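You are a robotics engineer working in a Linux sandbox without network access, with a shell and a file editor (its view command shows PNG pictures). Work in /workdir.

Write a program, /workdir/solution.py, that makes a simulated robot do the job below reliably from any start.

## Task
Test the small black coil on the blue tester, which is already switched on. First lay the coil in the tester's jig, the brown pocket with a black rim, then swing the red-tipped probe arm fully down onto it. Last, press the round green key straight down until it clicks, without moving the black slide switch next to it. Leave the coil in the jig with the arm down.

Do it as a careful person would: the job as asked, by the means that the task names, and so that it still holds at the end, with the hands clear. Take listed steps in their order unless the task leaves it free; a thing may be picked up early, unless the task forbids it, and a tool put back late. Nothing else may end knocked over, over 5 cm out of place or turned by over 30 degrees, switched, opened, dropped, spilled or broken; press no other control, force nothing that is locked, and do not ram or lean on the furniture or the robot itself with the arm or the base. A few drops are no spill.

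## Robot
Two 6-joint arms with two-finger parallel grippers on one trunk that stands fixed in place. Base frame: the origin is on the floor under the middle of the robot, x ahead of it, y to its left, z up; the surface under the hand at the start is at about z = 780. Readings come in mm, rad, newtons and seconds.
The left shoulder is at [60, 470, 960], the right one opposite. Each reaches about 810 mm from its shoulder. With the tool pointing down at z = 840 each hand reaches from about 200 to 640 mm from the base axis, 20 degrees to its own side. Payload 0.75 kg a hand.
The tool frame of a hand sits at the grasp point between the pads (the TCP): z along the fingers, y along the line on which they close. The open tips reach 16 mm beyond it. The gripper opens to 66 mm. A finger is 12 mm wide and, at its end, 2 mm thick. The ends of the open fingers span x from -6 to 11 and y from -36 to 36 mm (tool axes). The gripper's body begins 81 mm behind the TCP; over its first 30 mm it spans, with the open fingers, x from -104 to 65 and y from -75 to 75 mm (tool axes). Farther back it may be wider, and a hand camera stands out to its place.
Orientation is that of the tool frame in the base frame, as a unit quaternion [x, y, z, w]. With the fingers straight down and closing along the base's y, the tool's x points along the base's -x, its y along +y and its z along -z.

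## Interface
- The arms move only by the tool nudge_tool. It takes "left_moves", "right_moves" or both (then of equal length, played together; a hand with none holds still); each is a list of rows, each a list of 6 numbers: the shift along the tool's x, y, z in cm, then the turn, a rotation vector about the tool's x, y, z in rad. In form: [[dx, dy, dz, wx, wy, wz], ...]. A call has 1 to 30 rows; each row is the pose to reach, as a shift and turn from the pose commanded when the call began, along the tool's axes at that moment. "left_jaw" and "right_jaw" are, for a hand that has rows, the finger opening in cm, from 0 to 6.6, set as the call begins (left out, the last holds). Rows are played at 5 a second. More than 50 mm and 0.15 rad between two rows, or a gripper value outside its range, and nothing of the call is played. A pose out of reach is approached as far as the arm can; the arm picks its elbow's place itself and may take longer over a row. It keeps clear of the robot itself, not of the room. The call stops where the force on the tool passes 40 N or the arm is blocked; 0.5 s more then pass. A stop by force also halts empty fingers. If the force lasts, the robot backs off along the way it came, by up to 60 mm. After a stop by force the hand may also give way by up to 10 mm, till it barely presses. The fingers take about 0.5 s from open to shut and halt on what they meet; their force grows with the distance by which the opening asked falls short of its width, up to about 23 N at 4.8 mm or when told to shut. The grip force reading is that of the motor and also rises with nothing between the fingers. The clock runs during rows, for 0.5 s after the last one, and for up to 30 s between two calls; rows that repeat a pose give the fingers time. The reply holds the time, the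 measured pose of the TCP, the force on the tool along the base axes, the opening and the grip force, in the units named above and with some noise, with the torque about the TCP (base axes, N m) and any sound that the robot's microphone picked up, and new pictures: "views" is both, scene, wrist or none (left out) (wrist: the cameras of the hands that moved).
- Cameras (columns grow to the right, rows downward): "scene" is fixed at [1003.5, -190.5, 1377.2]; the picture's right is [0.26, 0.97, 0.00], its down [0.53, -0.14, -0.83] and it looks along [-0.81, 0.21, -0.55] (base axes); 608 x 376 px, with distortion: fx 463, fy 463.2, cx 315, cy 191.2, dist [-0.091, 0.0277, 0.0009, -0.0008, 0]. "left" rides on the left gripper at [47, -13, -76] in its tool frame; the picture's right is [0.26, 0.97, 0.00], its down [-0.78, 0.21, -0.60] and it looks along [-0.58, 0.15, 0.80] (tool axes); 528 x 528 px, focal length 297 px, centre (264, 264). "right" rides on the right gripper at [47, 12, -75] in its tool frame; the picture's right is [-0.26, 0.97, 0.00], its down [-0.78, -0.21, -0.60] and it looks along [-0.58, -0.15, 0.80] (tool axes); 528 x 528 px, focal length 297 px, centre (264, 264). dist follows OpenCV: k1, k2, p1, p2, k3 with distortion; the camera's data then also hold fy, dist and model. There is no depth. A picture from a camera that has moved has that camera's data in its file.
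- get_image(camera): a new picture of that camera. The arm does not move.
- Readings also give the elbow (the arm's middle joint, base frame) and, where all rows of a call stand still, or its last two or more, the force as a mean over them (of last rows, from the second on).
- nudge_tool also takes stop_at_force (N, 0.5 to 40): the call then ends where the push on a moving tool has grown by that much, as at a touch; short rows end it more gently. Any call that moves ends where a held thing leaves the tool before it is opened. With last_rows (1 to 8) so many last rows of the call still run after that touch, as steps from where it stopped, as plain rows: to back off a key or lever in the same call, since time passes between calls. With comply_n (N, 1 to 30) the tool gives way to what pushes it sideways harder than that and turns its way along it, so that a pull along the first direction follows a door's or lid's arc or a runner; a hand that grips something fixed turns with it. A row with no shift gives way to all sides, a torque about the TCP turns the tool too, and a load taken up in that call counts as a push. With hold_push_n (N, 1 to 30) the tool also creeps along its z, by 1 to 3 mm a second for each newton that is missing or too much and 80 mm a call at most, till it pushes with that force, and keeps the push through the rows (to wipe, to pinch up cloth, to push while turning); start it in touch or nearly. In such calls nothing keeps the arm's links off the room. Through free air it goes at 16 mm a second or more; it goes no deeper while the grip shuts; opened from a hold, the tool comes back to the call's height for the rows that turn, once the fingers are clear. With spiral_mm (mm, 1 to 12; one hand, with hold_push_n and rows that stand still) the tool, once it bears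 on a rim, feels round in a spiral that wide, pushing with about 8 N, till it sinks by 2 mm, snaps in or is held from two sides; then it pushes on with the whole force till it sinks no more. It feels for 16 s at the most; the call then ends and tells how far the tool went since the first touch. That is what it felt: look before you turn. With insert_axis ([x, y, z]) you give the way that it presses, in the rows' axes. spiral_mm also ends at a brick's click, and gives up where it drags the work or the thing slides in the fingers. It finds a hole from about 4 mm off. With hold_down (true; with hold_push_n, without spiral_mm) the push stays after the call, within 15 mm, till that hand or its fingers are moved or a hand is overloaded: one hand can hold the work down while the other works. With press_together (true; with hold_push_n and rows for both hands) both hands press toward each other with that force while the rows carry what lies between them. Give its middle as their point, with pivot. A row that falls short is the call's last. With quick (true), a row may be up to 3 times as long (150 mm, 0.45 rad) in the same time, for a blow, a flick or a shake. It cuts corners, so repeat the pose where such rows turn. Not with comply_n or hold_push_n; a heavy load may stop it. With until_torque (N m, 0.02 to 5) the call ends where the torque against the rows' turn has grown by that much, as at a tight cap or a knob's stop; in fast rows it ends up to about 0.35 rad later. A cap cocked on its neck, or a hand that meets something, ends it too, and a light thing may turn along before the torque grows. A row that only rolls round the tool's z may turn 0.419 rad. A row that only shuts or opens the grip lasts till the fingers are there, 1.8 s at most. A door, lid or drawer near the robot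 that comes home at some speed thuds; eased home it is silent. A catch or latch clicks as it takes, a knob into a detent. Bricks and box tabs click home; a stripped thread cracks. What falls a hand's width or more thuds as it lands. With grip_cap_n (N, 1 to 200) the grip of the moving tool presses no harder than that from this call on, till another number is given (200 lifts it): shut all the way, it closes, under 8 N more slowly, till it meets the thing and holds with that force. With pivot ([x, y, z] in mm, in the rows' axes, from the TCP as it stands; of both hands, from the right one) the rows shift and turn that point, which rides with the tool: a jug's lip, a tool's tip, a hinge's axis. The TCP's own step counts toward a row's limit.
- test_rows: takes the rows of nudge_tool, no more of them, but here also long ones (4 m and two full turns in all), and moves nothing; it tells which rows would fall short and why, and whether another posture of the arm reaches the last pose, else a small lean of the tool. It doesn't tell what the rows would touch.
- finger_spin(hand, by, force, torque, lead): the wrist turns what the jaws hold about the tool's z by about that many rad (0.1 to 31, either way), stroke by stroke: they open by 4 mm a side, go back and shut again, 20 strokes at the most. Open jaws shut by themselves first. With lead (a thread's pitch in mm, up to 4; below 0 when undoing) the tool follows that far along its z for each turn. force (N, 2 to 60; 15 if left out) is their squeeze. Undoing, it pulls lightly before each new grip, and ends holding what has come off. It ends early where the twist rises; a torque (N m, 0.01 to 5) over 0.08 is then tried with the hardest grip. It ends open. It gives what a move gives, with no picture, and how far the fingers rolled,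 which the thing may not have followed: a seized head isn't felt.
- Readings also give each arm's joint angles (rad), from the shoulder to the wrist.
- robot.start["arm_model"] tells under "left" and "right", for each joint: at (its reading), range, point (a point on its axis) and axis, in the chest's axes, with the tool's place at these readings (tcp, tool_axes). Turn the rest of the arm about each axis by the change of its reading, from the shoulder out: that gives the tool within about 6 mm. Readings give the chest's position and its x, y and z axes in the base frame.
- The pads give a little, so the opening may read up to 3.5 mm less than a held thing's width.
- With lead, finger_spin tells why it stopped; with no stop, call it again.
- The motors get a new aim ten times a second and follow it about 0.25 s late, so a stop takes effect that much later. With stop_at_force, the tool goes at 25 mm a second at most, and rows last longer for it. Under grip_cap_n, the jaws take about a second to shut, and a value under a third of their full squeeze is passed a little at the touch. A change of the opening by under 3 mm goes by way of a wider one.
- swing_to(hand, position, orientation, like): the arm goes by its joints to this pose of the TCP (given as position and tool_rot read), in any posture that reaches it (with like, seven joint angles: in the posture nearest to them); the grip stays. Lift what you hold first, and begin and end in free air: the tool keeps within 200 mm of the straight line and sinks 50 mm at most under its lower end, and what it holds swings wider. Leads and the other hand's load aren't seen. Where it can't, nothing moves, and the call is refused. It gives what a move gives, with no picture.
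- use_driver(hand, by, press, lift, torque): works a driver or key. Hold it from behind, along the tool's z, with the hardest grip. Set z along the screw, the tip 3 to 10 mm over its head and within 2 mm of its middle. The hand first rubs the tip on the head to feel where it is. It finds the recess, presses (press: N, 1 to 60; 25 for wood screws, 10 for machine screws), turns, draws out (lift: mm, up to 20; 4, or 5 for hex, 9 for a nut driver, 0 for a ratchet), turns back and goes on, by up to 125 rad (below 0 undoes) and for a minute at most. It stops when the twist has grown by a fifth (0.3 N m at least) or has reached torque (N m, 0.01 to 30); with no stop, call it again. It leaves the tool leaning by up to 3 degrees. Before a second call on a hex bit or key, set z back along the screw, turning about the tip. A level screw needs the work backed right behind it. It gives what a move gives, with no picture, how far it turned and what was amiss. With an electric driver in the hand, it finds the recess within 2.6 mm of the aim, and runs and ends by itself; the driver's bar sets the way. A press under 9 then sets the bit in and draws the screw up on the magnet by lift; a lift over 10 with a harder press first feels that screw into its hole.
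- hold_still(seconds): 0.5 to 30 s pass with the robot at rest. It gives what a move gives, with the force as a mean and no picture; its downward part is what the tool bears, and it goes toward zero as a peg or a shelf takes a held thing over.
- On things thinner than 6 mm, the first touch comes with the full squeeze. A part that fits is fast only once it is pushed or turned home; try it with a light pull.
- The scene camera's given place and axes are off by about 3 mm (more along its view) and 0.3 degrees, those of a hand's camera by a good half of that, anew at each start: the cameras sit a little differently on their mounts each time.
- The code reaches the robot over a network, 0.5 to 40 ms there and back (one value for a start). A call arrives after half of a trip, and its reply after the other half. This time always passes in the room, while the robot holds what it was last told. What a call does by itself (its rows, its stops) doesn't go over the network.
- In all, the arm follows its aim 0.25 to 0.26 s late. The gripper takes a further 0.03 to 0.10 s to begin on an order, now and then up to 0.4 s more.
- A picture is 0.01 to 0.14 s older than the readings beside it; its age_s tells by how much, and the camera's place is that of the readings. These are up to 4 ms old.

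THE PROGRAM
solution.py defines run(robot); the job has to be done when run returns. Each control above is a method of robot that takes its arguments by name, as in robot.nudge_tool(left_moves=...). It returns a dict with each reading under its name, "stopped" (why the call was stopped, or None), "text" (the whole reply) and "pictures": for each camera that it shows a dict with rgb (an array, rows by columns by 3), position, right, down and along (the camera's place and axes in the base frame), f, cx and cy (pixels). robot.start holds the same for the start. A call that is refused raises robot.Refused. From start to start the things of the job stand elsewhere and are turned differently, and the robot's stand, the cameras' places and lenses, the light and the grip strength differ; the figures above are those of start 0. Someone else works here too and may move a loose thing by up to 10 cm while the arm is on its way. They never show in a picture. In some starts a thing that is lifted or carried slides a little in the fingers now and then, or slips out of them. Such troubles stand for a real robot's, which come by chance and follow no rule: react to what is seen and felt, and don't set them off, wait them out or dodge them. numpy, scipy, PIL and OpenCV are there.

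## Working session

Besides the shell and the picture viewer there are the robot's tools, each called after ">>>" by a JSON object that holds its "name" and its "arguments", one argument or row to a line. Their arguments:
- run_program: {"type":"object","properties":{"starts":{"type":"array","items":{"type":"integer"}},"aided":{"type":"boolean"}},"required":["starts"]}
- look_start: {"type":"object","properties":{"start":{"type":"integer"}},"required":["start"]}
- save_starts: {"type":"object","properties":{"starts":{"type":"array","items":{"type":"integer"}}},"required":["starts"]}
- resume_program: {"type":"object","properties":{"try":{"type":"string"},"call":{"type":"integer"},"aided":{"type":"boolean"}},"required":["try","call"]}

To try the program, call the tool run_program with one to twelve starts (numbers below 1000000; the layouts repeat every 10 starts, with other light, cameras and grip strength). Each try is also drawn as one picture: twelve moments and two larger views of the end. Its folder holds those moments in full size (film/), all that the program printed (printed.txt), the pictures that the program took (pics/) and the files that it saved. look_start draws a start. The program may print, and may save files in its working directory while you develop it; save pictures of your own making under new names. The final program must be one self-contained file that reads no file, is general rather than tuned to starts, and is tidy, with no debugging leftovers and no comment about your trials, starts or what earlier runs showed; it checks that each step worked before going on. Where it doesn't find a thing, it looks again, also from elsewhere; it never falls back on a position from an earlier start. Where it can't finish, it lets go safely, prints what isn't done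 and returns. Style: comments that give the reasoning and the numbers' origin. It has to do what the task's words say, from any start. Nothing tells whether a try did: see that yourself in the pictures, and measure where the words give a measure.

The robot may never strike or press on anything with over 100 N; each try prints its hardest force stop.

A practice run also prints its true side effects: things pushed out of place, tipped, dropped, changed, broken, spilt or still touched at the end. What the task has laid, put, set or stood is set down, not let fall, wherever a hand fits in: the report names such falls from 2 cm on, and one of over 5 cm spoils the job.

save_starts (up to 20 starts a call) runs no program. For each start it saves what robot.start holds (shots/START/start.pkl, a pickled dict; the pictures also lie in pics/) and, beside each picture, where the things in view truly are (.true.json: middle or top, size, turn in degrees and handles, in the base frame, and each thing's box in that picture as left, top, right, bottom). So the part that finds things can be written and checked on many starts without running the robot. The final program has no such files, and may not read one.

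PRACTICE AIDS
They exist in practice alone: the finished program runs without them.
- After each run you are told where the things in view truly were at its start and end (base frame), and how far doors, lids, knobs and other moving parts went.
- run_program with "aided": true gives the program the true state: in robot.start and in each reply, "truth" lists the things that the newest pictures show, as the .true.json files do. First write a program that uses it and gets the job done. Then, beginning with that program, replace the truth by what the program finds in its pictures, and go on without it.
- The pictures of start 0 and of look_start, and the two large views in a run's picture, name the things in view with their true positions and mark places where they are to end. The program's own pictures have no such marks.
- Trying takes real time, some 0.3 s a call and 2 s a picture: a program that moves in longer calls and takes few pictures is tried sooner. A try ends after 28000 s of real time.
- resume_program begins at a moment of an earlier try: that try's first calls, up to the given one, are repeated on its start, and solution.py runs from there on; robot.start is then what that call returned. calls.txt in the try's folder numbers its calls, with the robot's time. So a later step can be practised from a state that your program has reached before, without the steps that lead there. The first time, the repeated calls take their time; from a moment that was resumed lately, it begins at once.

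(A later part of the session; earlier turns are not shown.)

View /workdir/dev/m.png

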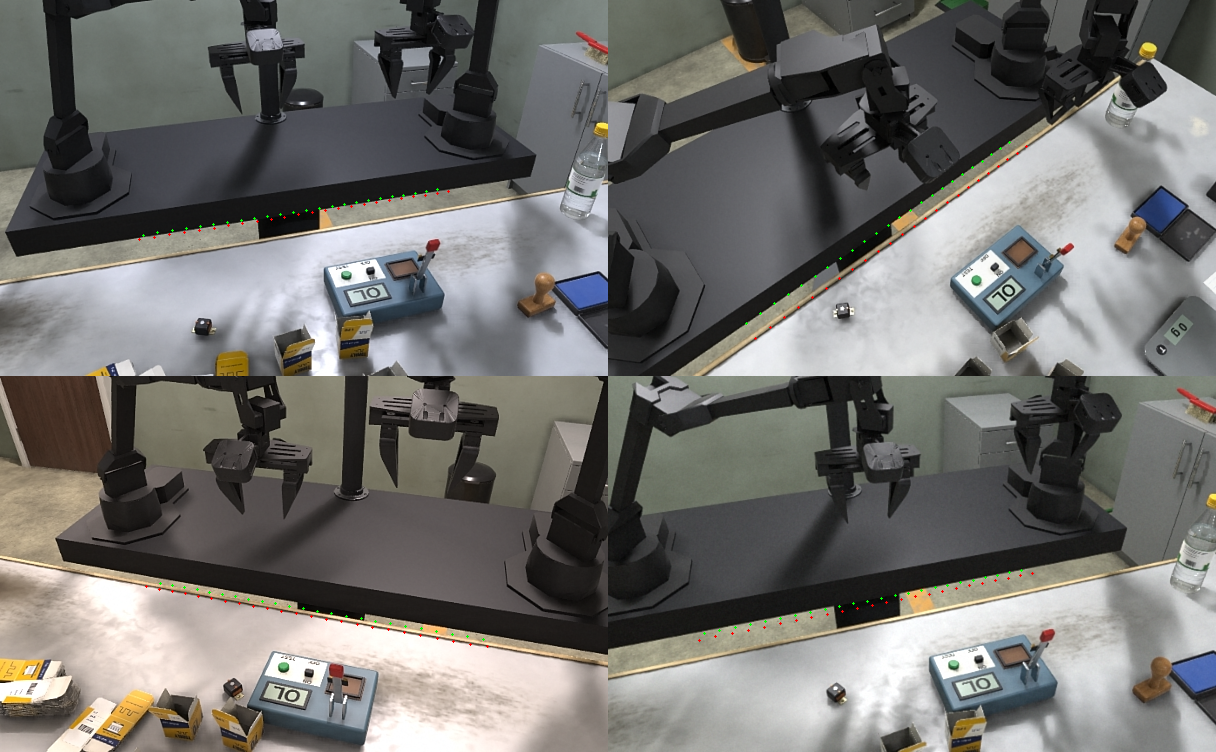

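```bash
cd /workdir && cat src/a_head.py src/b_vision.py
```

```text
"""Test the coil: lay it in the jig, swing the probe arm down, press the green key.

The arms read their own pose some millimetres and degrees wrong, and the jig leaves the
coil only 3.5 mm a side. So each contact is aimed by a picture from close by, in which
the outlines of a measured model (tester, coil, fingers) are fitted to edges. The same
fits tell the offsets of the arm's joints, which makes the next move land where meant.

The jig lies out of reach of the hand on the coil's side. That hand therefore sets the
coil down on a bare patch of table that both hands reach, and the other one takes over.

Lengths are in mm and angles in rad. A pose is a 4 x 4 matrix, in the base frame unless
said otherwise.
"""
from collections import namedtuple
from itertools import product

import cv2
import numpy as np
from scipy.ndimage import maximum_filter
from scipy.spatial.transform import Rotation

DEG = np.pi / 180
TABLE_Z = 780.0  # from the robot's description
UP = np.array([0.0, 0.0, 1.0])

# The tester, measured in close pictures. Its frame lies on the table under its middle,
# with x from the jig to the hinge and y from the key to the jig. Rectangles are
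# (x0, x1, y0, y1).
CASE, CASE_TOP = (-60, 60, -90, 90), 40.0
PANEL = (-54.0, -2.8, -85.1, 6.4)
DISPLAY, DISPLAY_TOP = (13.3, 42.6, -72.0, -8.1), 42.4
JIG, JIG_FLOOR, JIG_RIM = (-30.5, 2.5, 22.5, 67.5), 42.0, 45.0
SEAT = np.array([-14.0, 45.0, JIG_FLOOR])
KEY, KEY_RADIUS = np.array([-24.0, -58.0, 46.5]), 9.9  # the middle of its top
HINGE = np.array([40.0, 45.0, 70.0])
PROBE_UP = 105 * DEG  # 0 is down on the coil
RED_TIP = ((80.0, 102.0), (-8.5, 8.5), (-5.0, 5.0))  # along the probe arm, across, thick

# The coil, measured likewise: a rounded block on a brass strip, with two copper
# terminals on top. Its frame lies under its middle, with x along the strip.
BLOCK, BLOCK_ROUNDING = ((-11.0, 11.0), (-12.0, 12.0), (1.5, 18.5)), 2.5
STRIP, STRIP_TOP = (-19, 19, -7, 7), 1.3
TERMINAL_X, TERMINAL_HALF, COIL_TOP = 9.5, 1.5, 20.0

# A finger, measured in the hand cameras: (tool x, outward from the pad, tool z).
FINGERTIP = np.array([3.1, 0.0, 16.0])
FINGER_EDGES = (((-16.1, 3.9, -24), (-1.9, 0, 16)),
                ((-1.9, 0, 16), (8.1, 0, 16)),
                ((8.1, 1.5, 16), (13.7, 16.4, -14)))
FINGER_HULL = ((-1.9, 0, 16), (8.1, 0, 16), (8.1, 2, 16), (16, 22, -25), (25, 4, -50),
               (25, 30, -50), (25, 6, -68), (20, 35, -68), (-32, 8, -68), (-32, 35, -68))
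FULL_OPENING = 66.0


class Setback(Exception):
    """A step did not go as planned; it may be tried again."""


# ------------------------------------------------------------------------- geometry

def unit(vectors):
    return vectors / np.linalg.norm(vectors, axis=-1, keepdims=True)


def wrap(angle, period=2 * np.pi):
    return (angle + period / 2) % period - period / 2


def turn(rotation_vector):
    return cv2.Rodrigues(np.asarray(rotation_vector, float))[0]


def turn_vector(axes):
    return Rotation.from_matrix(axes).as_rotvec()


def frame(place=(0, 0, 0), axes=None):
    pose = np.eye(4)
    pose[:3, 3] = place
    if axes is not None:
        pose[:3, :3] = axes
    return pose


def inverse(pose):
    return frame(-pose[:3, :3].T @ pose[:3, 3], pose[:3, :3].T)


def apply(pose, points):
    return np.asarray(points, float) @ pose[:3, :3].T + pose[:3, 3]


def raised(pose, height):
    return frame(height * UP) @ pose


def lying(x, y, yaw, z=TABLE_Z):
    """The pose of a thing that stands upright on a level surface."""
    return frame((x, y, z), turn(yaw * UP))


def yaw_of(pose):
    return np.arctan2(pose[1, 0], pose[0, 0])


def fingertips_at(point, heading, lean):
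    """The tool pose with the fingertips round `point` and the camera toward `heading`.

    With a lean the fingers point toward the heading, and the hand's body draws back.
    """
    axes = turn(heading * UP) @ turn((0, -lean, 0)) @ np.diag([1.0, -1.0, -1.0])
    return frame(point - axes @ FINGERTIP, axes)


def corners(rectangle, z):
    """A level rectangle's corners, counter-clockwise from above."""
    x0, x1, y0, y1 = rectangle
    return np.array([(x0, y0, z), (x1, y0, z), (x1, y1, z), (x0, y1, z)], float)


def within(points, rectangle, margin=0.0):
    x0, x1, y0, y1 = rectangle
    x, y = points[..., 0], points[..., 1]
    return (x > x0 - margin) & (x < x1 + margin) & (y > y0 - margin) & (y < y1 + margin)


def grid(rectangle, step, z):
    x0, x1, y0, y1 = rectangle
    x, y = np.meshgrid(np.arange(x0, x1 + step / 2, step), np.arange(y0, y1 + step / 2, step),
                       indexing="ij")
    return np.stack([x, y, np.full(x.shape, float(z))], axis=-1)


def rounded_box(extents, radius):
    """Points whose convex hull is the box with its edges rounded."""
    ball = unit(np.array([d for d in product((-2, -1, 0, 1, 2), repeat=3) if any(d)], float))
    core = np.array(list(product(*[(low + radius, high - radius) for low, high in extents])))
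    return (core[:, None] + radius * ball).reshape(-1, 3)


# ------------------------------------------------------------------------- pictures

class Camera:
    """One picture, with the lens and the pose that took it."""

    def __init__(self, picture):
        axes = np.column_stack([picture[name] for name in ("right", "down", "along")])
        self.pose = frame(picture["position"], Rotation.from_matrix(axes).as_matrix())
        self.focal = np.array([picture["f"], picture.get("fy", picture["f"])])
        self.centre = np.array([picture["cx"], picture["cy"]]) - 0.5  # to array indices
        self.distortion = picture.get("dist")
        rgb = cv2.GaussianBlur(picture["rgb"].astype(np.float32), (0, 0), 0.7)
        # The grey table is the largest bright thing in view. Scaling it to (1, 1, 1)
        # takes out exposure and colour cast; clipped pixels have lost their cast.
        pixels = rgb.reshape(-1, 3)
        pixels = pixels[pixels.max(axis=1) < 250]
        bright = pixels[pixels.min(axis=1) >= np.percentile(pixels.min(axis=1), 75)]
        self.rgb = rgb / np.maximum(np.median(bright, axis=0), 1)
        self.open = np.ones(rgb.shape[:2], np.uint8)  # 0 where something hides the view

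    def pixels(self, points):
        """Where points, given in the camera's frame, fall in the picture."""
        xy = np.clip(points[..., :2] / np.maximum(points[..., 2:], 1.0), -20, 20)
        if self.distortion is not None:
            k1, k2, p1, p2, k3 = self.distortion
            x, y = np.moveaxis(np.clip(xy, -1.2, 1.2), -1, 0)  # beyond the picture anyway
            r2 = x * x + y * y
            radial = 1 + r2 * (k1 + r2 * (k2 + r2 * k3))
            xy = np.stack([x * radial + 2 * p1 * x * y + p2 * (r2 + 2 * x * x),
                           y * radial + 2 * p2 * x * y + p1 * (r2 + 2 * y * y)], axis=-1)
        return xy * self.focal + self.centre

    def project(self, points):
        return self.pixels(apply(inverse(self.pose), points))

    def sample(self, pixels, image=None):
        """The colours at a 2-D array of pixels, and which of them are in plain view."""
        pixels = pixels.astype(np.float32)
        values = cv2.remap(self.rgb if image is None else image, pixels, None,
                           cv2.INTER_LINEAR, borderMode=cv2.BORDER_REPLICATE)
        return values, cv2.remap(self.open, pixels, None, cv2.INTER_NEAREST) > 0

    def hide(self, points, margin):
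        """Ignore the pixels that a convex body, given in the camera's frame, covers."""
        hull = cv2.convexHull(np.round(self.pixels(points)).astype(np.int32))
        cv2.fillConvexPoly(self.open, hull, 0)
        cv2.polylines(self.open, [hull], True, 0, 2 * margin)


def tint(rgb, weights):
    """A colour difference relative to the brightness, so that shade does not change it."""
    return rgb @ np.asarray(weights, np.float32) / (rgb.mean(axis=-1) + 0.15)


WARM, GREEN, RED = (1, 0, -1), (-0.7, 1, -0.3), (1, -1, 0)

# The kinds of edge: weights on (r, g, b) that make the inside higher than the outside,
# and the least step over 2 px, relative to the brightness there. That is about a third
# of what such edges show in a soft picture.
Edge = namedtuple("Edge", "weights least")
EDGES = {
    "panel": Edge((1, 0, 0), 0.10),
    "display": Edge((0.4, 0.4, 0.2), 0.15),
    "jig": Edge((1.2, -0.1, -1), 0.06),
    "key": Edge((-1, 0.7, 0), 0.10),
    "red": Edge((0.7, -1, 0), 0.10),
    "black": Edge((-0.4, -0.4, -0.2), 0.10),
    "brass": Edge((0.3, 0, -1), 0.07),
    "copper": Edge((1, 0, -1), 0.05),
}


def along_lines(starts, ends, spacing):
    """Evenly spaced points on a chain of lines, and the lines' directions there."""
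    starts, ends = np.asarray(starts, float), np.asarray(ends, float)
    lengths = np.linalg.norm(ends - starts, axis=1)
    total = np.cumsum(lengths)
    count = max(1, round(total[-1] / spacing))
    marks = (np.arange(count) + 0.5) * total[-1] / count
    line = np.searchsorted(total, marks)
    directions = unit(ends[line] - starts[line])
    return ends[line] - (total[line] - marks)[:, None] * directions, directions


def around(polygon, spacing):
    return along_lines(polygon, np.roll(polygon, -1, axis=0), spacing)


def silhouette(body, pose):
    """The corners of a convex body's outline, counter-clockwise as the camera sees it."""
    seen = apply(pose, body)
    flat = (1000 * seen[:, :2] / np.maximum(seen[:, 2:], 1.0)).astype(np.float32)
    return body[cv2.convexHull(flat, clockwise=True, returnPoints=False).ravel()]


def behind(points, polygon, pose):
    """Which points the camera sees inside a convex, counter-clockwise polygon."""
    rays = apply(pose, polygon)
    return (apply(pose, points) @ np.cross(rays, np.roll(rays, -1, axis=0)).T < 0).all(axis=1)


# An outline is a list of (kind, points, directions) in the thing's own frame, running
# counter-clockwise round the inside. `pose` is that of the thing in the camera's frame.

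def tester_outline(pose):
    eye = inverse(pose)[:3, 3]
    # A wall of the jig that faces the camera meets the floor; the others hide its edge.
    floor = corners(JIG, JIG_FLOOR)
    ends = np.roll(floor, -1, axis=0)
    facing = np.cross(ends - floor, eye - floor)[:, 2] > 0
    lift = np.where(facing, 0, JIG_RIM - JIG_FLOOR)[:, None] * UP
    # Of the key only the far half of the top's rim stands against the panel.
    angles = np.arange(24) * np.pi / 12
    spokes = np.column_stack([np.cos(angles), np.sin(angles), 0 * angles])
    spokes = spokes[spokes @ (eye - KEY) < KEY_RADIUS]
    return [("panel", *around(corners(PANEL, CASE_TOP), 4)),
            ("display", *around(corners(DISPLAY, DISPLAY_TOP), 4)),
            ("jig", *along_lines(floor + lift, ends + lift, 3)),
            ("key", KEY + KEY_RADIUS * spokes, np.cross(UP, spokes))]


BLOCK_BODY = rounded_box(BLOCK, BLOCK_ROUNDING)
COIL_BODY = np.vstack([BLOCK_BODY, corners(STRIP, 0)])
RED_BODY = rounded_box(RED_TIP, 2.0)


def coil_outline(pose):
    block, strip = silhouette(BLOCK_BODY, pose), silhouette(corners(STRIP, STRIP_TOP), pose)
    outline = []
    for kind, polygon, other in (("black", block, strip), ("brass", strip, block)):
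        points, directions = around(polygon, 2)
        free = ~behind(points, other, pose)
        outline.append((kind, points[free], directions[free]))
    for x in (-TERMINAL_X, TERMINAL_X):
        top = (x - TERMINAL_HALF, x + TERMINAL_HALF, -TERMINAL_HALF, TERMINAL_HALF)
        body = np.vstack([corners(top, COIL_TOP), corners(top, BLOCK[2][1])])
        outline.append(("copper", *around(silhouette(body, pose), 1.5)))
    return outline


def red_tip_outline(pose):
    return [("red", *around(silhouette(RED_BODY, pose), 2))]


def on_finger(points, side, opening):
    return (np.asarray(points, float) + (0, opening / 2, 0)) * (1, side, 1)


def finger_outline(opening):
    starts, ends = np.transpose(FINGER_EDGES, (1, 0, 2))
    # One finger is the other's mirror image, so its edges run the other way.
    return [("black", *along_lines(on_finger(a, side, opening), on_finger(b, side, opening), 2))
            for side, a, b in ((-1, starts, ends), (1, ends, starts))]


def probe_pose(angle):
    """The probe arm in the tester's frame, with x from the hinge to the red tip."""
    return frame(HINGE, turn((0, angle, 0)) @ turn(np.pi * UP))


def find_edges(camera, pose, outline, reach):
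    """Seek each outline point's edge across the outline, up to `reach` px either way."""
    kinds = np.concatenate([[kind] * len(points) for kind, points, _ in outline])
    points = np.vstack([part[1] for part in outline])
    directions = np.vstack([part[2] for part in outline])
    at = camera.pixels(apply(pose, points))
    along = camera.pixels(apply(pose, points + 0.1 * directions)) - at
    outward = unit(np.column_stack([-along[:, 1], along[:, 0]]) + 1e-9)
    offsets = np.arange(-reach - 1.5, reach + 1.6, 0.5)
    rgb, visible = camera.sample(at[:, None] + offsets[:, None] * outward[:, None])
    level = np.einsum("nkc,nc->nk", rgb, [EDGES[kind].weights for kind in kinds])
    step = level[:, :-4] - level[:, 4:]
    offsets, visible = offsets[2:-2], visible[:, :-4] & visible[:, 4:]
    peaks = (step[:, 1:-1] >= step[:, :-2]) & (step[:, 1:-1] > step[:, 2:]) & visible[:, 1:-1]
    nearness = 1 - 0.5 * np.abs(offsets[1:-1]) / reach
    rows, best = np.arange(len(points)), 1 + np.argmax(step[:, 1:-1] * peaks * nearness, axis=1)
    before, peak, after = (step[rows, best + k] for k in (-1, 0, 1))
    offset = offsets[best] + 0.25 * (before - after) / np.minimum(before - 2 * peak + after, -1e-6)
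    least = np.array([EDGES[kind].least for kind in kinds])
    found = peaks[rows, best - 1] & (peak > least * (rgb[rows, best + 2].mean(axis=1) + 0.15))
    in_view = visible[:, len(offsets) // 2]
    return (points[found], (at + offset[:, None] * outward)[found], outward[found],
            kinds[found], kinds[in_view])


def solve(misses, guess, mean, cov, scale):
    """Gauss-Newton on pixel misses and a Gaussian prior; misses beyond `scale` fade out."""
    state, prior = guess.copy(), np.linalg.inv(cov)
    probes = np.diag(1e-2 * np.sqrt(np.diag(cov)))
    for _ in range(3):
        miss = misses(state)
        slopes = np.column_stack([(misses(state + d) - miss) / d.sum() for d in probes])
        weighted = slopes.T / (1 + (miss / scale) ** 2) / max(scale, 1.0) ** 2
        information = weighted @ slopes + prior
        state -= np.linalg.solve(information, weighted @ miss + prior @ (state - mean))
    return state, np.linalg.inv(information)


Fit = namedtuple("Fit", "state cov matched share")


def fit_outline(camera, placing, outline, mean, cov, reach, guess=None):
    """Fit a state to the picture's edges; `placing(state)` is the pose in the camera.

    The result counts the outline points that end within 1.2 px of an edge, and gives
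    their share of those in view for each kind of edge.
    """
    # Blur and glare shift all edges in or out by some 0.4 px. That is fitted too, as
    # the last unknown, so that it does not pass for a change of distance.
    state = np.append(mean if guess is None else guess, 0.0)
    mean, cov = np.append(mean, 0.0), np.pad(cov, (0, 1))
    cov[-1, -1] = 0.4 ** 2
    for span in (reach, reach, reach / 2, reach / 4, 0):
        span = max(2, round(span))
        pose = placing(state[:-1])
        points, edges, outward, kinds, in_view = find_edges(camera, pose, outline(pose), span)

        def misses(s):
            return ((camera.pixels(apply(placing(s[:-1]), points)) - edges) * outward).sum(1) + s[-1]

        state, fitted_cov = solve(misses, state, mean, cov, span / 3)
    matched = kinds[np.abs(misses(state)) < 1.2]
    share = {kind: np.sum(matched == kind) / max(np.sum(in_view == kind), 4) for kind in EDGES}
    return Fit(state[:-1], fitted_cov[:-1, :-1], len(matched), share)


WORKSPACE = (150, 750, -600, 600)  # the part of the table that the hands reach, and a rim


def spot_tester(camera):
    """Search the whole table for the tester's colours; gives (x, y, yaw) or None."""
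    step = 4.0
    cells = grid(WORKSPACE, step, TABLE_Z + CASE_TOP)
    rgb, visible = camera.sample(camera.project(cells))
    # Each colour counts fully from about the tint that it has in a pale picture.
    warm = tint(rgb, WARM)
    colours = np.stack([-warm / 0.25, warm / 0.35, tint(rgb, GREEN) / 0.35], axis=-1)
    colours = (np.clip(colours, 0, 1) * visible[..., None]).astype(np.float32)
    colours = np.pad(colours, ((30, 30), (30, 30), (0, 0)))
    best, best_score = None, 1.2  # of 3 at most; one colour alone gives up to 1
    for yaw in np.arange(72) * 5 * DEG:
        local = grid((-120, 120, -120, 120), step, 0) @ turn(yaw * UP)
        jig = within(local, JIG)
        key = np.linalg.norm(local[..., :2] - KEY[:2], axis=-1) < KEY_RADIUS
        blue = within(local, CASE) & ~(within(local, PANEL) | within(local, DISPLAY, 4)
                                       | within(local, JIG, 5))
        near = within(local, CASE, 12)
        pattern = np.stack([part / part.sum() - (near & ~part) / (near & ~part).sum()
                            for part in (blue, jig, key)], axis=-1).astype(np.float32)
        scores = cv2.matchTemplate(colours, pattern, cv2.TM_CCORR)
        if scores.max() > best_score:
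            best_score = scores.max()
            best = np.array([*cells.reshape(-1, 3)[scores.argmax(), :2], yaw])
    return best


def looks_bare(camera, cells):
    """Which of these points the picture shows as bare table: grey, light and smooth."""
    light = cv2.GaussianBlur(np.log(camera.rgb.mean(axis=-1) + 0.1), (0, 0), 1.0)
    slope = maximum_filter(np.hypot(*np.gradient(light)), 3)
    pixels = camera.project(cells)
    rgb, visible = camera.sample(pixels)
    # Shadows halve the light at most; stains tint it by under 0.2 and change it by
    # under 5 % a pixel.
    return (visible & (rgb.mean(axis=-1) > 0.4) & (np.abs(tint(rgb, WARM)) < 0.2)
            & (camera.sample(pixels, slope)[0] < 0.05))


def spot_dark_blocks(camera, z):
    """Places on the level `z` where something dark of the coil's size stands alone.

    Gives (score, point) pairs, the best first.
    """
    cells = grid(WORKSPACE, 2.0, z + COIL_TOP / 2)
    rgb, visible = camera.sample(camera.project(cells))
    light = rgb.mean(axis=-1)
    # 18 mm lie within the block from any side; the opening removes its glinting dot.
    core = cv2.blur(cv2.morphologyEx(light, cv2.MORPH_OPEN, np.ones((7, 7))), (9, 9))

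    def ring(image):  # at 34 mm it clears the coil even in a slanting view
        return np.array([np.roll(image, (round(17 * np.cos(a)), round(17 * np.sin(a))), (0, 1))
                         for a in np.arange(16) * np.pi / 8])

    # A low rank allows for a neighbour on one side, not for the corner of a dark thing.
    surround = np.sort(ring(cv2.blur(light * visible, (3, 3))), axis=0)[5]
    contrast = (surround - core) / (surround + 0.15)
    contrast *= cv2.erode(np.uint8(visible), np.ones((5, 5)))
    peaks = (contrast == maximum_filter(contrast, 13)) & (contrast > 0.2)
    scores = contrast * (0.2 + ring(looks_bare(camera, cells)).mean(axis=0))
    return sorted(zip(scores[peaks], cells[peaks] - COIL_TOP / 2 * UP), key=lambda p: -p[0])
```

```bash
cd /workdir && cat src/c_arm.py
```

```text
# ----------------------------------------------------------------------------- arms

JOINTS = [0, 1, 3, 4, 5, 6]  # the third of the seven readings is no joint on these arms
# Measured by moving to and fro: each joint's stiffness (N m/rad), and the torque that
# the readings show while it creeps forward or backward against its friction (N m).
# Uncorrected, that friction leaves the tool up to 20 mm off in height.
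STIFFNESS = np.array([150.0, 145.0, 190.0, 80.0, 75.0, 15.0])
FRICTION_FORWARD = np.array([-0.3, -1.85, -1.55, -0.09, -0.31, -0.03])
FRICTION_BACKWARD = np.array([0.3, 3.3, 2.0, 0.09, 0.31, 0.03])
WRIST = np.array([0.0, 0.0, -200.0])  # in the tool frame, from the arm model
# The links span 606 mm. Nearer to that, friction alone reads as the 40 N of a force stop.
WRIST_REACH = 574.0
TRAVEL_Z = TABLE_Z + 205  # for the fingertips; the raised probe arm stands 175 mm high


class Link:
    """Passes calls to the robot and keeps the newest readings."""

    def __init__(self, robot):
        self.robot = robot
        self.readings = dict(robot.start)

    def call(self, control, **arguments):
        reply = getattr(self.robot, control)(**arguments)
        self.readings.update(reply)
        return reply

    def picture(self, camera):
        return self.call("get_image", camera=camera)["pictures"][camera]


class Arm:
    """One arm, moved in true poses: those of its joint readings plus `offsets`."""

    def __init__(self, link, side, offsets):
        self.link, self.side, self.offsets = link, side, offsets
        start = link.robot.start
        model = start["arm_model"][side]
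        chest = frame(start["chest position"], np.transpose(start["chest axes"]))
        self.rest = np.array(model["at"])[JOINTS]
        self.limits = np.array(model["range"])[JOINTS]
        self.points = apply(chest, model["point"])[JOINTS]
        self.axes = unit(np.array(model["axis"])[JOINTS] @ chest[:3, :3].T)
        self.tool = chest @ frame(model["tcp"], turn(turn_vector(np.transpose(model["tool_axes"]))))
        self.shoulder = self.points[1]
        self.mount_error = np.zeros(3)  # of the hand camera's place, in the tool frame

    def read(self, name):
        return np.array(self.link.readings[f"{self.side}_{name}"])

    @property
    def opening(self):
        return float(self.read("gripper_width"))

    def chain(self, joints):
        """The tool's pose at these joint angles, and the joints' axes and points."""
        motion, axes, points = np.eye(4), [], []
        for axis, point, angle in zip(self.axes, self.points, joints - self.rest):
            axes.append(motion[:3, :3] @ axis)
            points.append(apply(motion, point))
            rotation = turn(axis * angle)
            motion = motion @ frame(point - rotation @ point, rotation)
        return motion @ self.tool, np.array(axes), np.array(points)

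    def forward(self, joints):
        return self.chain(joints)[0]

    def jacobian(self, joints, point=(0, 0, 0)):
        """How a point of the tool shifts and turns with each joint."""
        pose, axes, points = self.chain(joints)
        return np.vstack([np.cross(axes, apply(pose, point) - points).T, axes.T])

    def joints_for(self, pose, seed):
        joints = np.array(seed, float)
        for _ in range(40):
            now = self.forward(joints)
            error = np.append(pose[:3, 3] - now[:3, 3], turn_vector(pose[:3, :3] @ now[:3, :3].T))
            change = np.linalg.lstsq(self.jacobian(joints), error, rcond=None)[0]
            if np.abs(change).max() < 1e-5:
                return joints
            joints += change * min(1, 0.3 / np.abs(change).max())
        return None

    def joints(self):
        """The joint readings, refined by the tool's pose, which is given more finely."""
        pose = frame(self.read("position"), Rotation.from_quat(self.read("tool_rot")).as_matrix())
        rough = self.read("joint angles")[JOINTS]
        fine = self.joints_for(pose, rough)
        return rough if fine is None else fine

    def pose(self):
        return self.forward(self.joints() + self.offsets)

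    def posture(self, pose, slack=0.0):
        """The joint angles that reach a pose with the elbow up, or None."""
        if not 230 < np.linalg.norm(apply(pose, WRIST) - self.shoulder) < WRIST_REACH + slack:
            return None
        seed = self.rest.copy()
        seed[0] += self.axes[0, 2] * wrap(self.bearing(apply(pose, WRIST))
                                          - self.bearing(apply(self.tool, WRIST)))
        twist = self.forward(seed)[:3, :3].T @ pose[:3, :3]
        seed[5] += np.arctan2(twist[1, 0], twist[0, 0]) * np.sign(self.axes[5] @ self.tool[:3, 2])
        joints = self.joints_for(pose, seed)
        if joints is None:
            return None
        joints[5] = wrap(joints[5])
        margin = 0.02 if slack else 0.2  # a plan leaves room for the offsets and corrections
        free = (joints > self.limits[:, 0] + margin) & (joints < self.limits[:, 1] - margin)
        return joints if free.all() else None

    def bearing(self, point):
        return np.arctan2(point[1] - self.shoulder[1], point[0] - self.shoulder[0])

    def drawn_in(self, pose):
        """The pose, shifted level toward the shoulder as far as the reach demands."""
        out = apply(pose, WRIST) - self.shoulder
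        allowed = np.sqrt(max((WRIST_REACH - 10) ** 2 - out[2] ** 2, 0))
        excess = max(0, 1 - allowed / np.linalg.norm(out[:2]))
        return frame((*(-excess * out[:2]), 0)) @ pose

    def lead(self, joints):
        """How far each joint's command now lies ahead of it, told by its torque."""
        # The readings put the friction's force at the wrist.
        load = np.append(self.read("ft_force") / 1000, self.read("torque"))
        return -(self.jacobian(joints, WRIST).T @ load) / STIFFNESS

    def path(self, poses, step):
        """True joint angles along straight lines through the poses, `step` mm apart."""
        path = [self.joints() + self.offsets]
        for pose in poses:
            first, last = path[-1], self.posture(pose, slack=15)
            if last is None:
                raise Setback(f"the {self.side} hand does not reach its goal")
            start = self.forward(first)[:3, 3]
            count = int(1 + max(np.linalg.norm(pose[:3, 3] - start) / step,
                                np.abs(last - first).max() / 0.12))
            for part in np.arange(1, count + 1) / count:
                # Blending the joints turns the wrist the way round that its stops allow.
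                blend = first + part * (last - first)
                between = frame(start + part * (pose[:3, 3] - start), self.forward(blend)[:3, :3])
                joints = self.joints_for(between, blend)
                path.append(blend if joints is None else joints)

    def move(self, *poses, step=30.0, push=0.0):
        """Go through the poses, `step` mm a row, and end pushing down with `push` N.

        Each joint is commanded ahead by what its friction takes. Returns the replies' text.
        """
        path = self.path(poses, step) - self.offsets
        lead = self.lead(path[0])
        commands = [self.forward(path[0] + lead)]
        for part, before, joints in zip(np.linspace(0, 1, len(path))[1:], path, path[1:]):
            change = joints - before
            friction = np.where(change > 0, FRICTION_FORWARD, FRICTION_BACKWARD)
            # A joint that is to stay put is held in the middle of its dead band.
            friction = np.where(np.abs(change) < 3e-4, (FRICTION_FORWARD + FRICTION_BACKWARD) / 2,
                                friction)
            pushing = self.jacobian(joints, FINGERTIP)[2] / 1000 * push * part
            commands.append(self.forward(joints - (friction + pushing) / STIFFNESS))
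        return self.play(commands)

    def play(self, commands):
        """Send commanded poses as rows; the first one is the pose commanded now."""
        rows = [commands[0]]
        for before, command in zip(commands, commands[1:]):
            shift = inverse(before) @ command
            rotation = turn_vector(shift[:3, :3])
            # A row may be 50 mm and 0.15 rad long.
            count = int(1 + max(np.linalg.norm(shift[:3, 3]) / 47, np.linalg.norm(rotation) / 0.14))
            rows += [before @ frame(shift[:3, 3] * k / count, turn(rotation * k / count))
                     for k in range(1, count + 1)]
        text = ""
        for first in range(0, len(rows) - 1, 20):  # 20 rows turn by less than half a turn
            shifts = [inverse(rows[first]) @ row for row in rows[first + 1:first + 21]]
            moves = [[*(s[:3, 3] / 10).tolist(), *turn_vector(s[:3, :3]).tolist()] for s in shifts]
            reply = self.link.call("nudge_tool", **{f"{self.side}_moves": moves})
            if reply["stopped"]:
                raise Setback(f"the {self.side} arm was stopped: {reply['stopped']}")
            text += reply["text"]
        return text

    def miss(self, pose):
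        return np.linalg.norm(apply(pose, FINGERTIP) - apply(self.pose(), FINGERTIP))

    def settle(self, pose, step=10.0, tolerance=1.5):
        """Move to a pose and correct; each call lands some 1.5 mm off by chance."""
        for _ in range(3):
            self.move(pose, step=step)
            if self.miss(pose) < tolerance:
                break

    def travel(self, pose):
        """Go to a pose by way of the height at which nothing is in the way."""
        now = self.pose()
        over = [self.drawn_in(raised(p, TRAVEL_Z - apply(p, FINGERTIP)[2]))
                for p in (now, pose) if apply(p, FINGERTIP)[2] < TRAVEL_Z - 10]
        self.move(*over, pose, step=40)

    def overview(self, point):
        """A pose high over a point, or as near as may be, with the camera looking outward."""
        return self.drawn_in(fingertips_at((point[0], point[1], TRAVEL_Z),
                                           self.bearing(point) + np.pi, 0))

    def grip(self, opening, cap=200.0):
        """Set the fingers, pressing with `cap` N at most, and wait for them."""
        # They may start 0.5 s late and take a second under a cap.
        self.link.call("nudge_tool", grip_cap_n=cap, **{f"{self.side}_moves": [[0.0] * 6] * 6,
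                                                        f"{self.side}_jaw": opening / 10})

    def look(self):
        return HandCamera(self, self.link.picture(self.side))

    def check_mount(self):
        """Find where the camera truly sits by the fingers' edges; it is some 2 mm off."""
        camera = Camera(self.link.picture(self.side))
        mount = inverse(self.forward(self.joints())) @ camera.pose
        fit = fit_outline(camera, lambda error: inverse(frame(error) @ mount),
                          lambda _: finger_outline(self.opening), np.zeros(3), np.eye(3) * 4, 16)
        if fit.share["black"] > 0.6:
            self.mount_error = fit.state


class HandCamera(Camera):
    """A hand camera's picture, put at the arm's true pose and with the fingers masked."""

    def __init__(self, arm, picture):
        super().__init__(picture)
        self.arm, self.joints = arm, arm.joints()
        self.mount = frame(arm.mount_error) @ inverse(arm.forward(self.joints)) @ self.pose
        self.pose = self.pose_with(arm.offsets)
        for side in (-1, 1):
            self.hide(apply(inverse(self.mount), on_finger(FINGER_HULL, side, arm.opening)), 3)

    def pose_with(self, offsets):
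        return self.arm.forward(self.joints + offsets) @ self.mount
```

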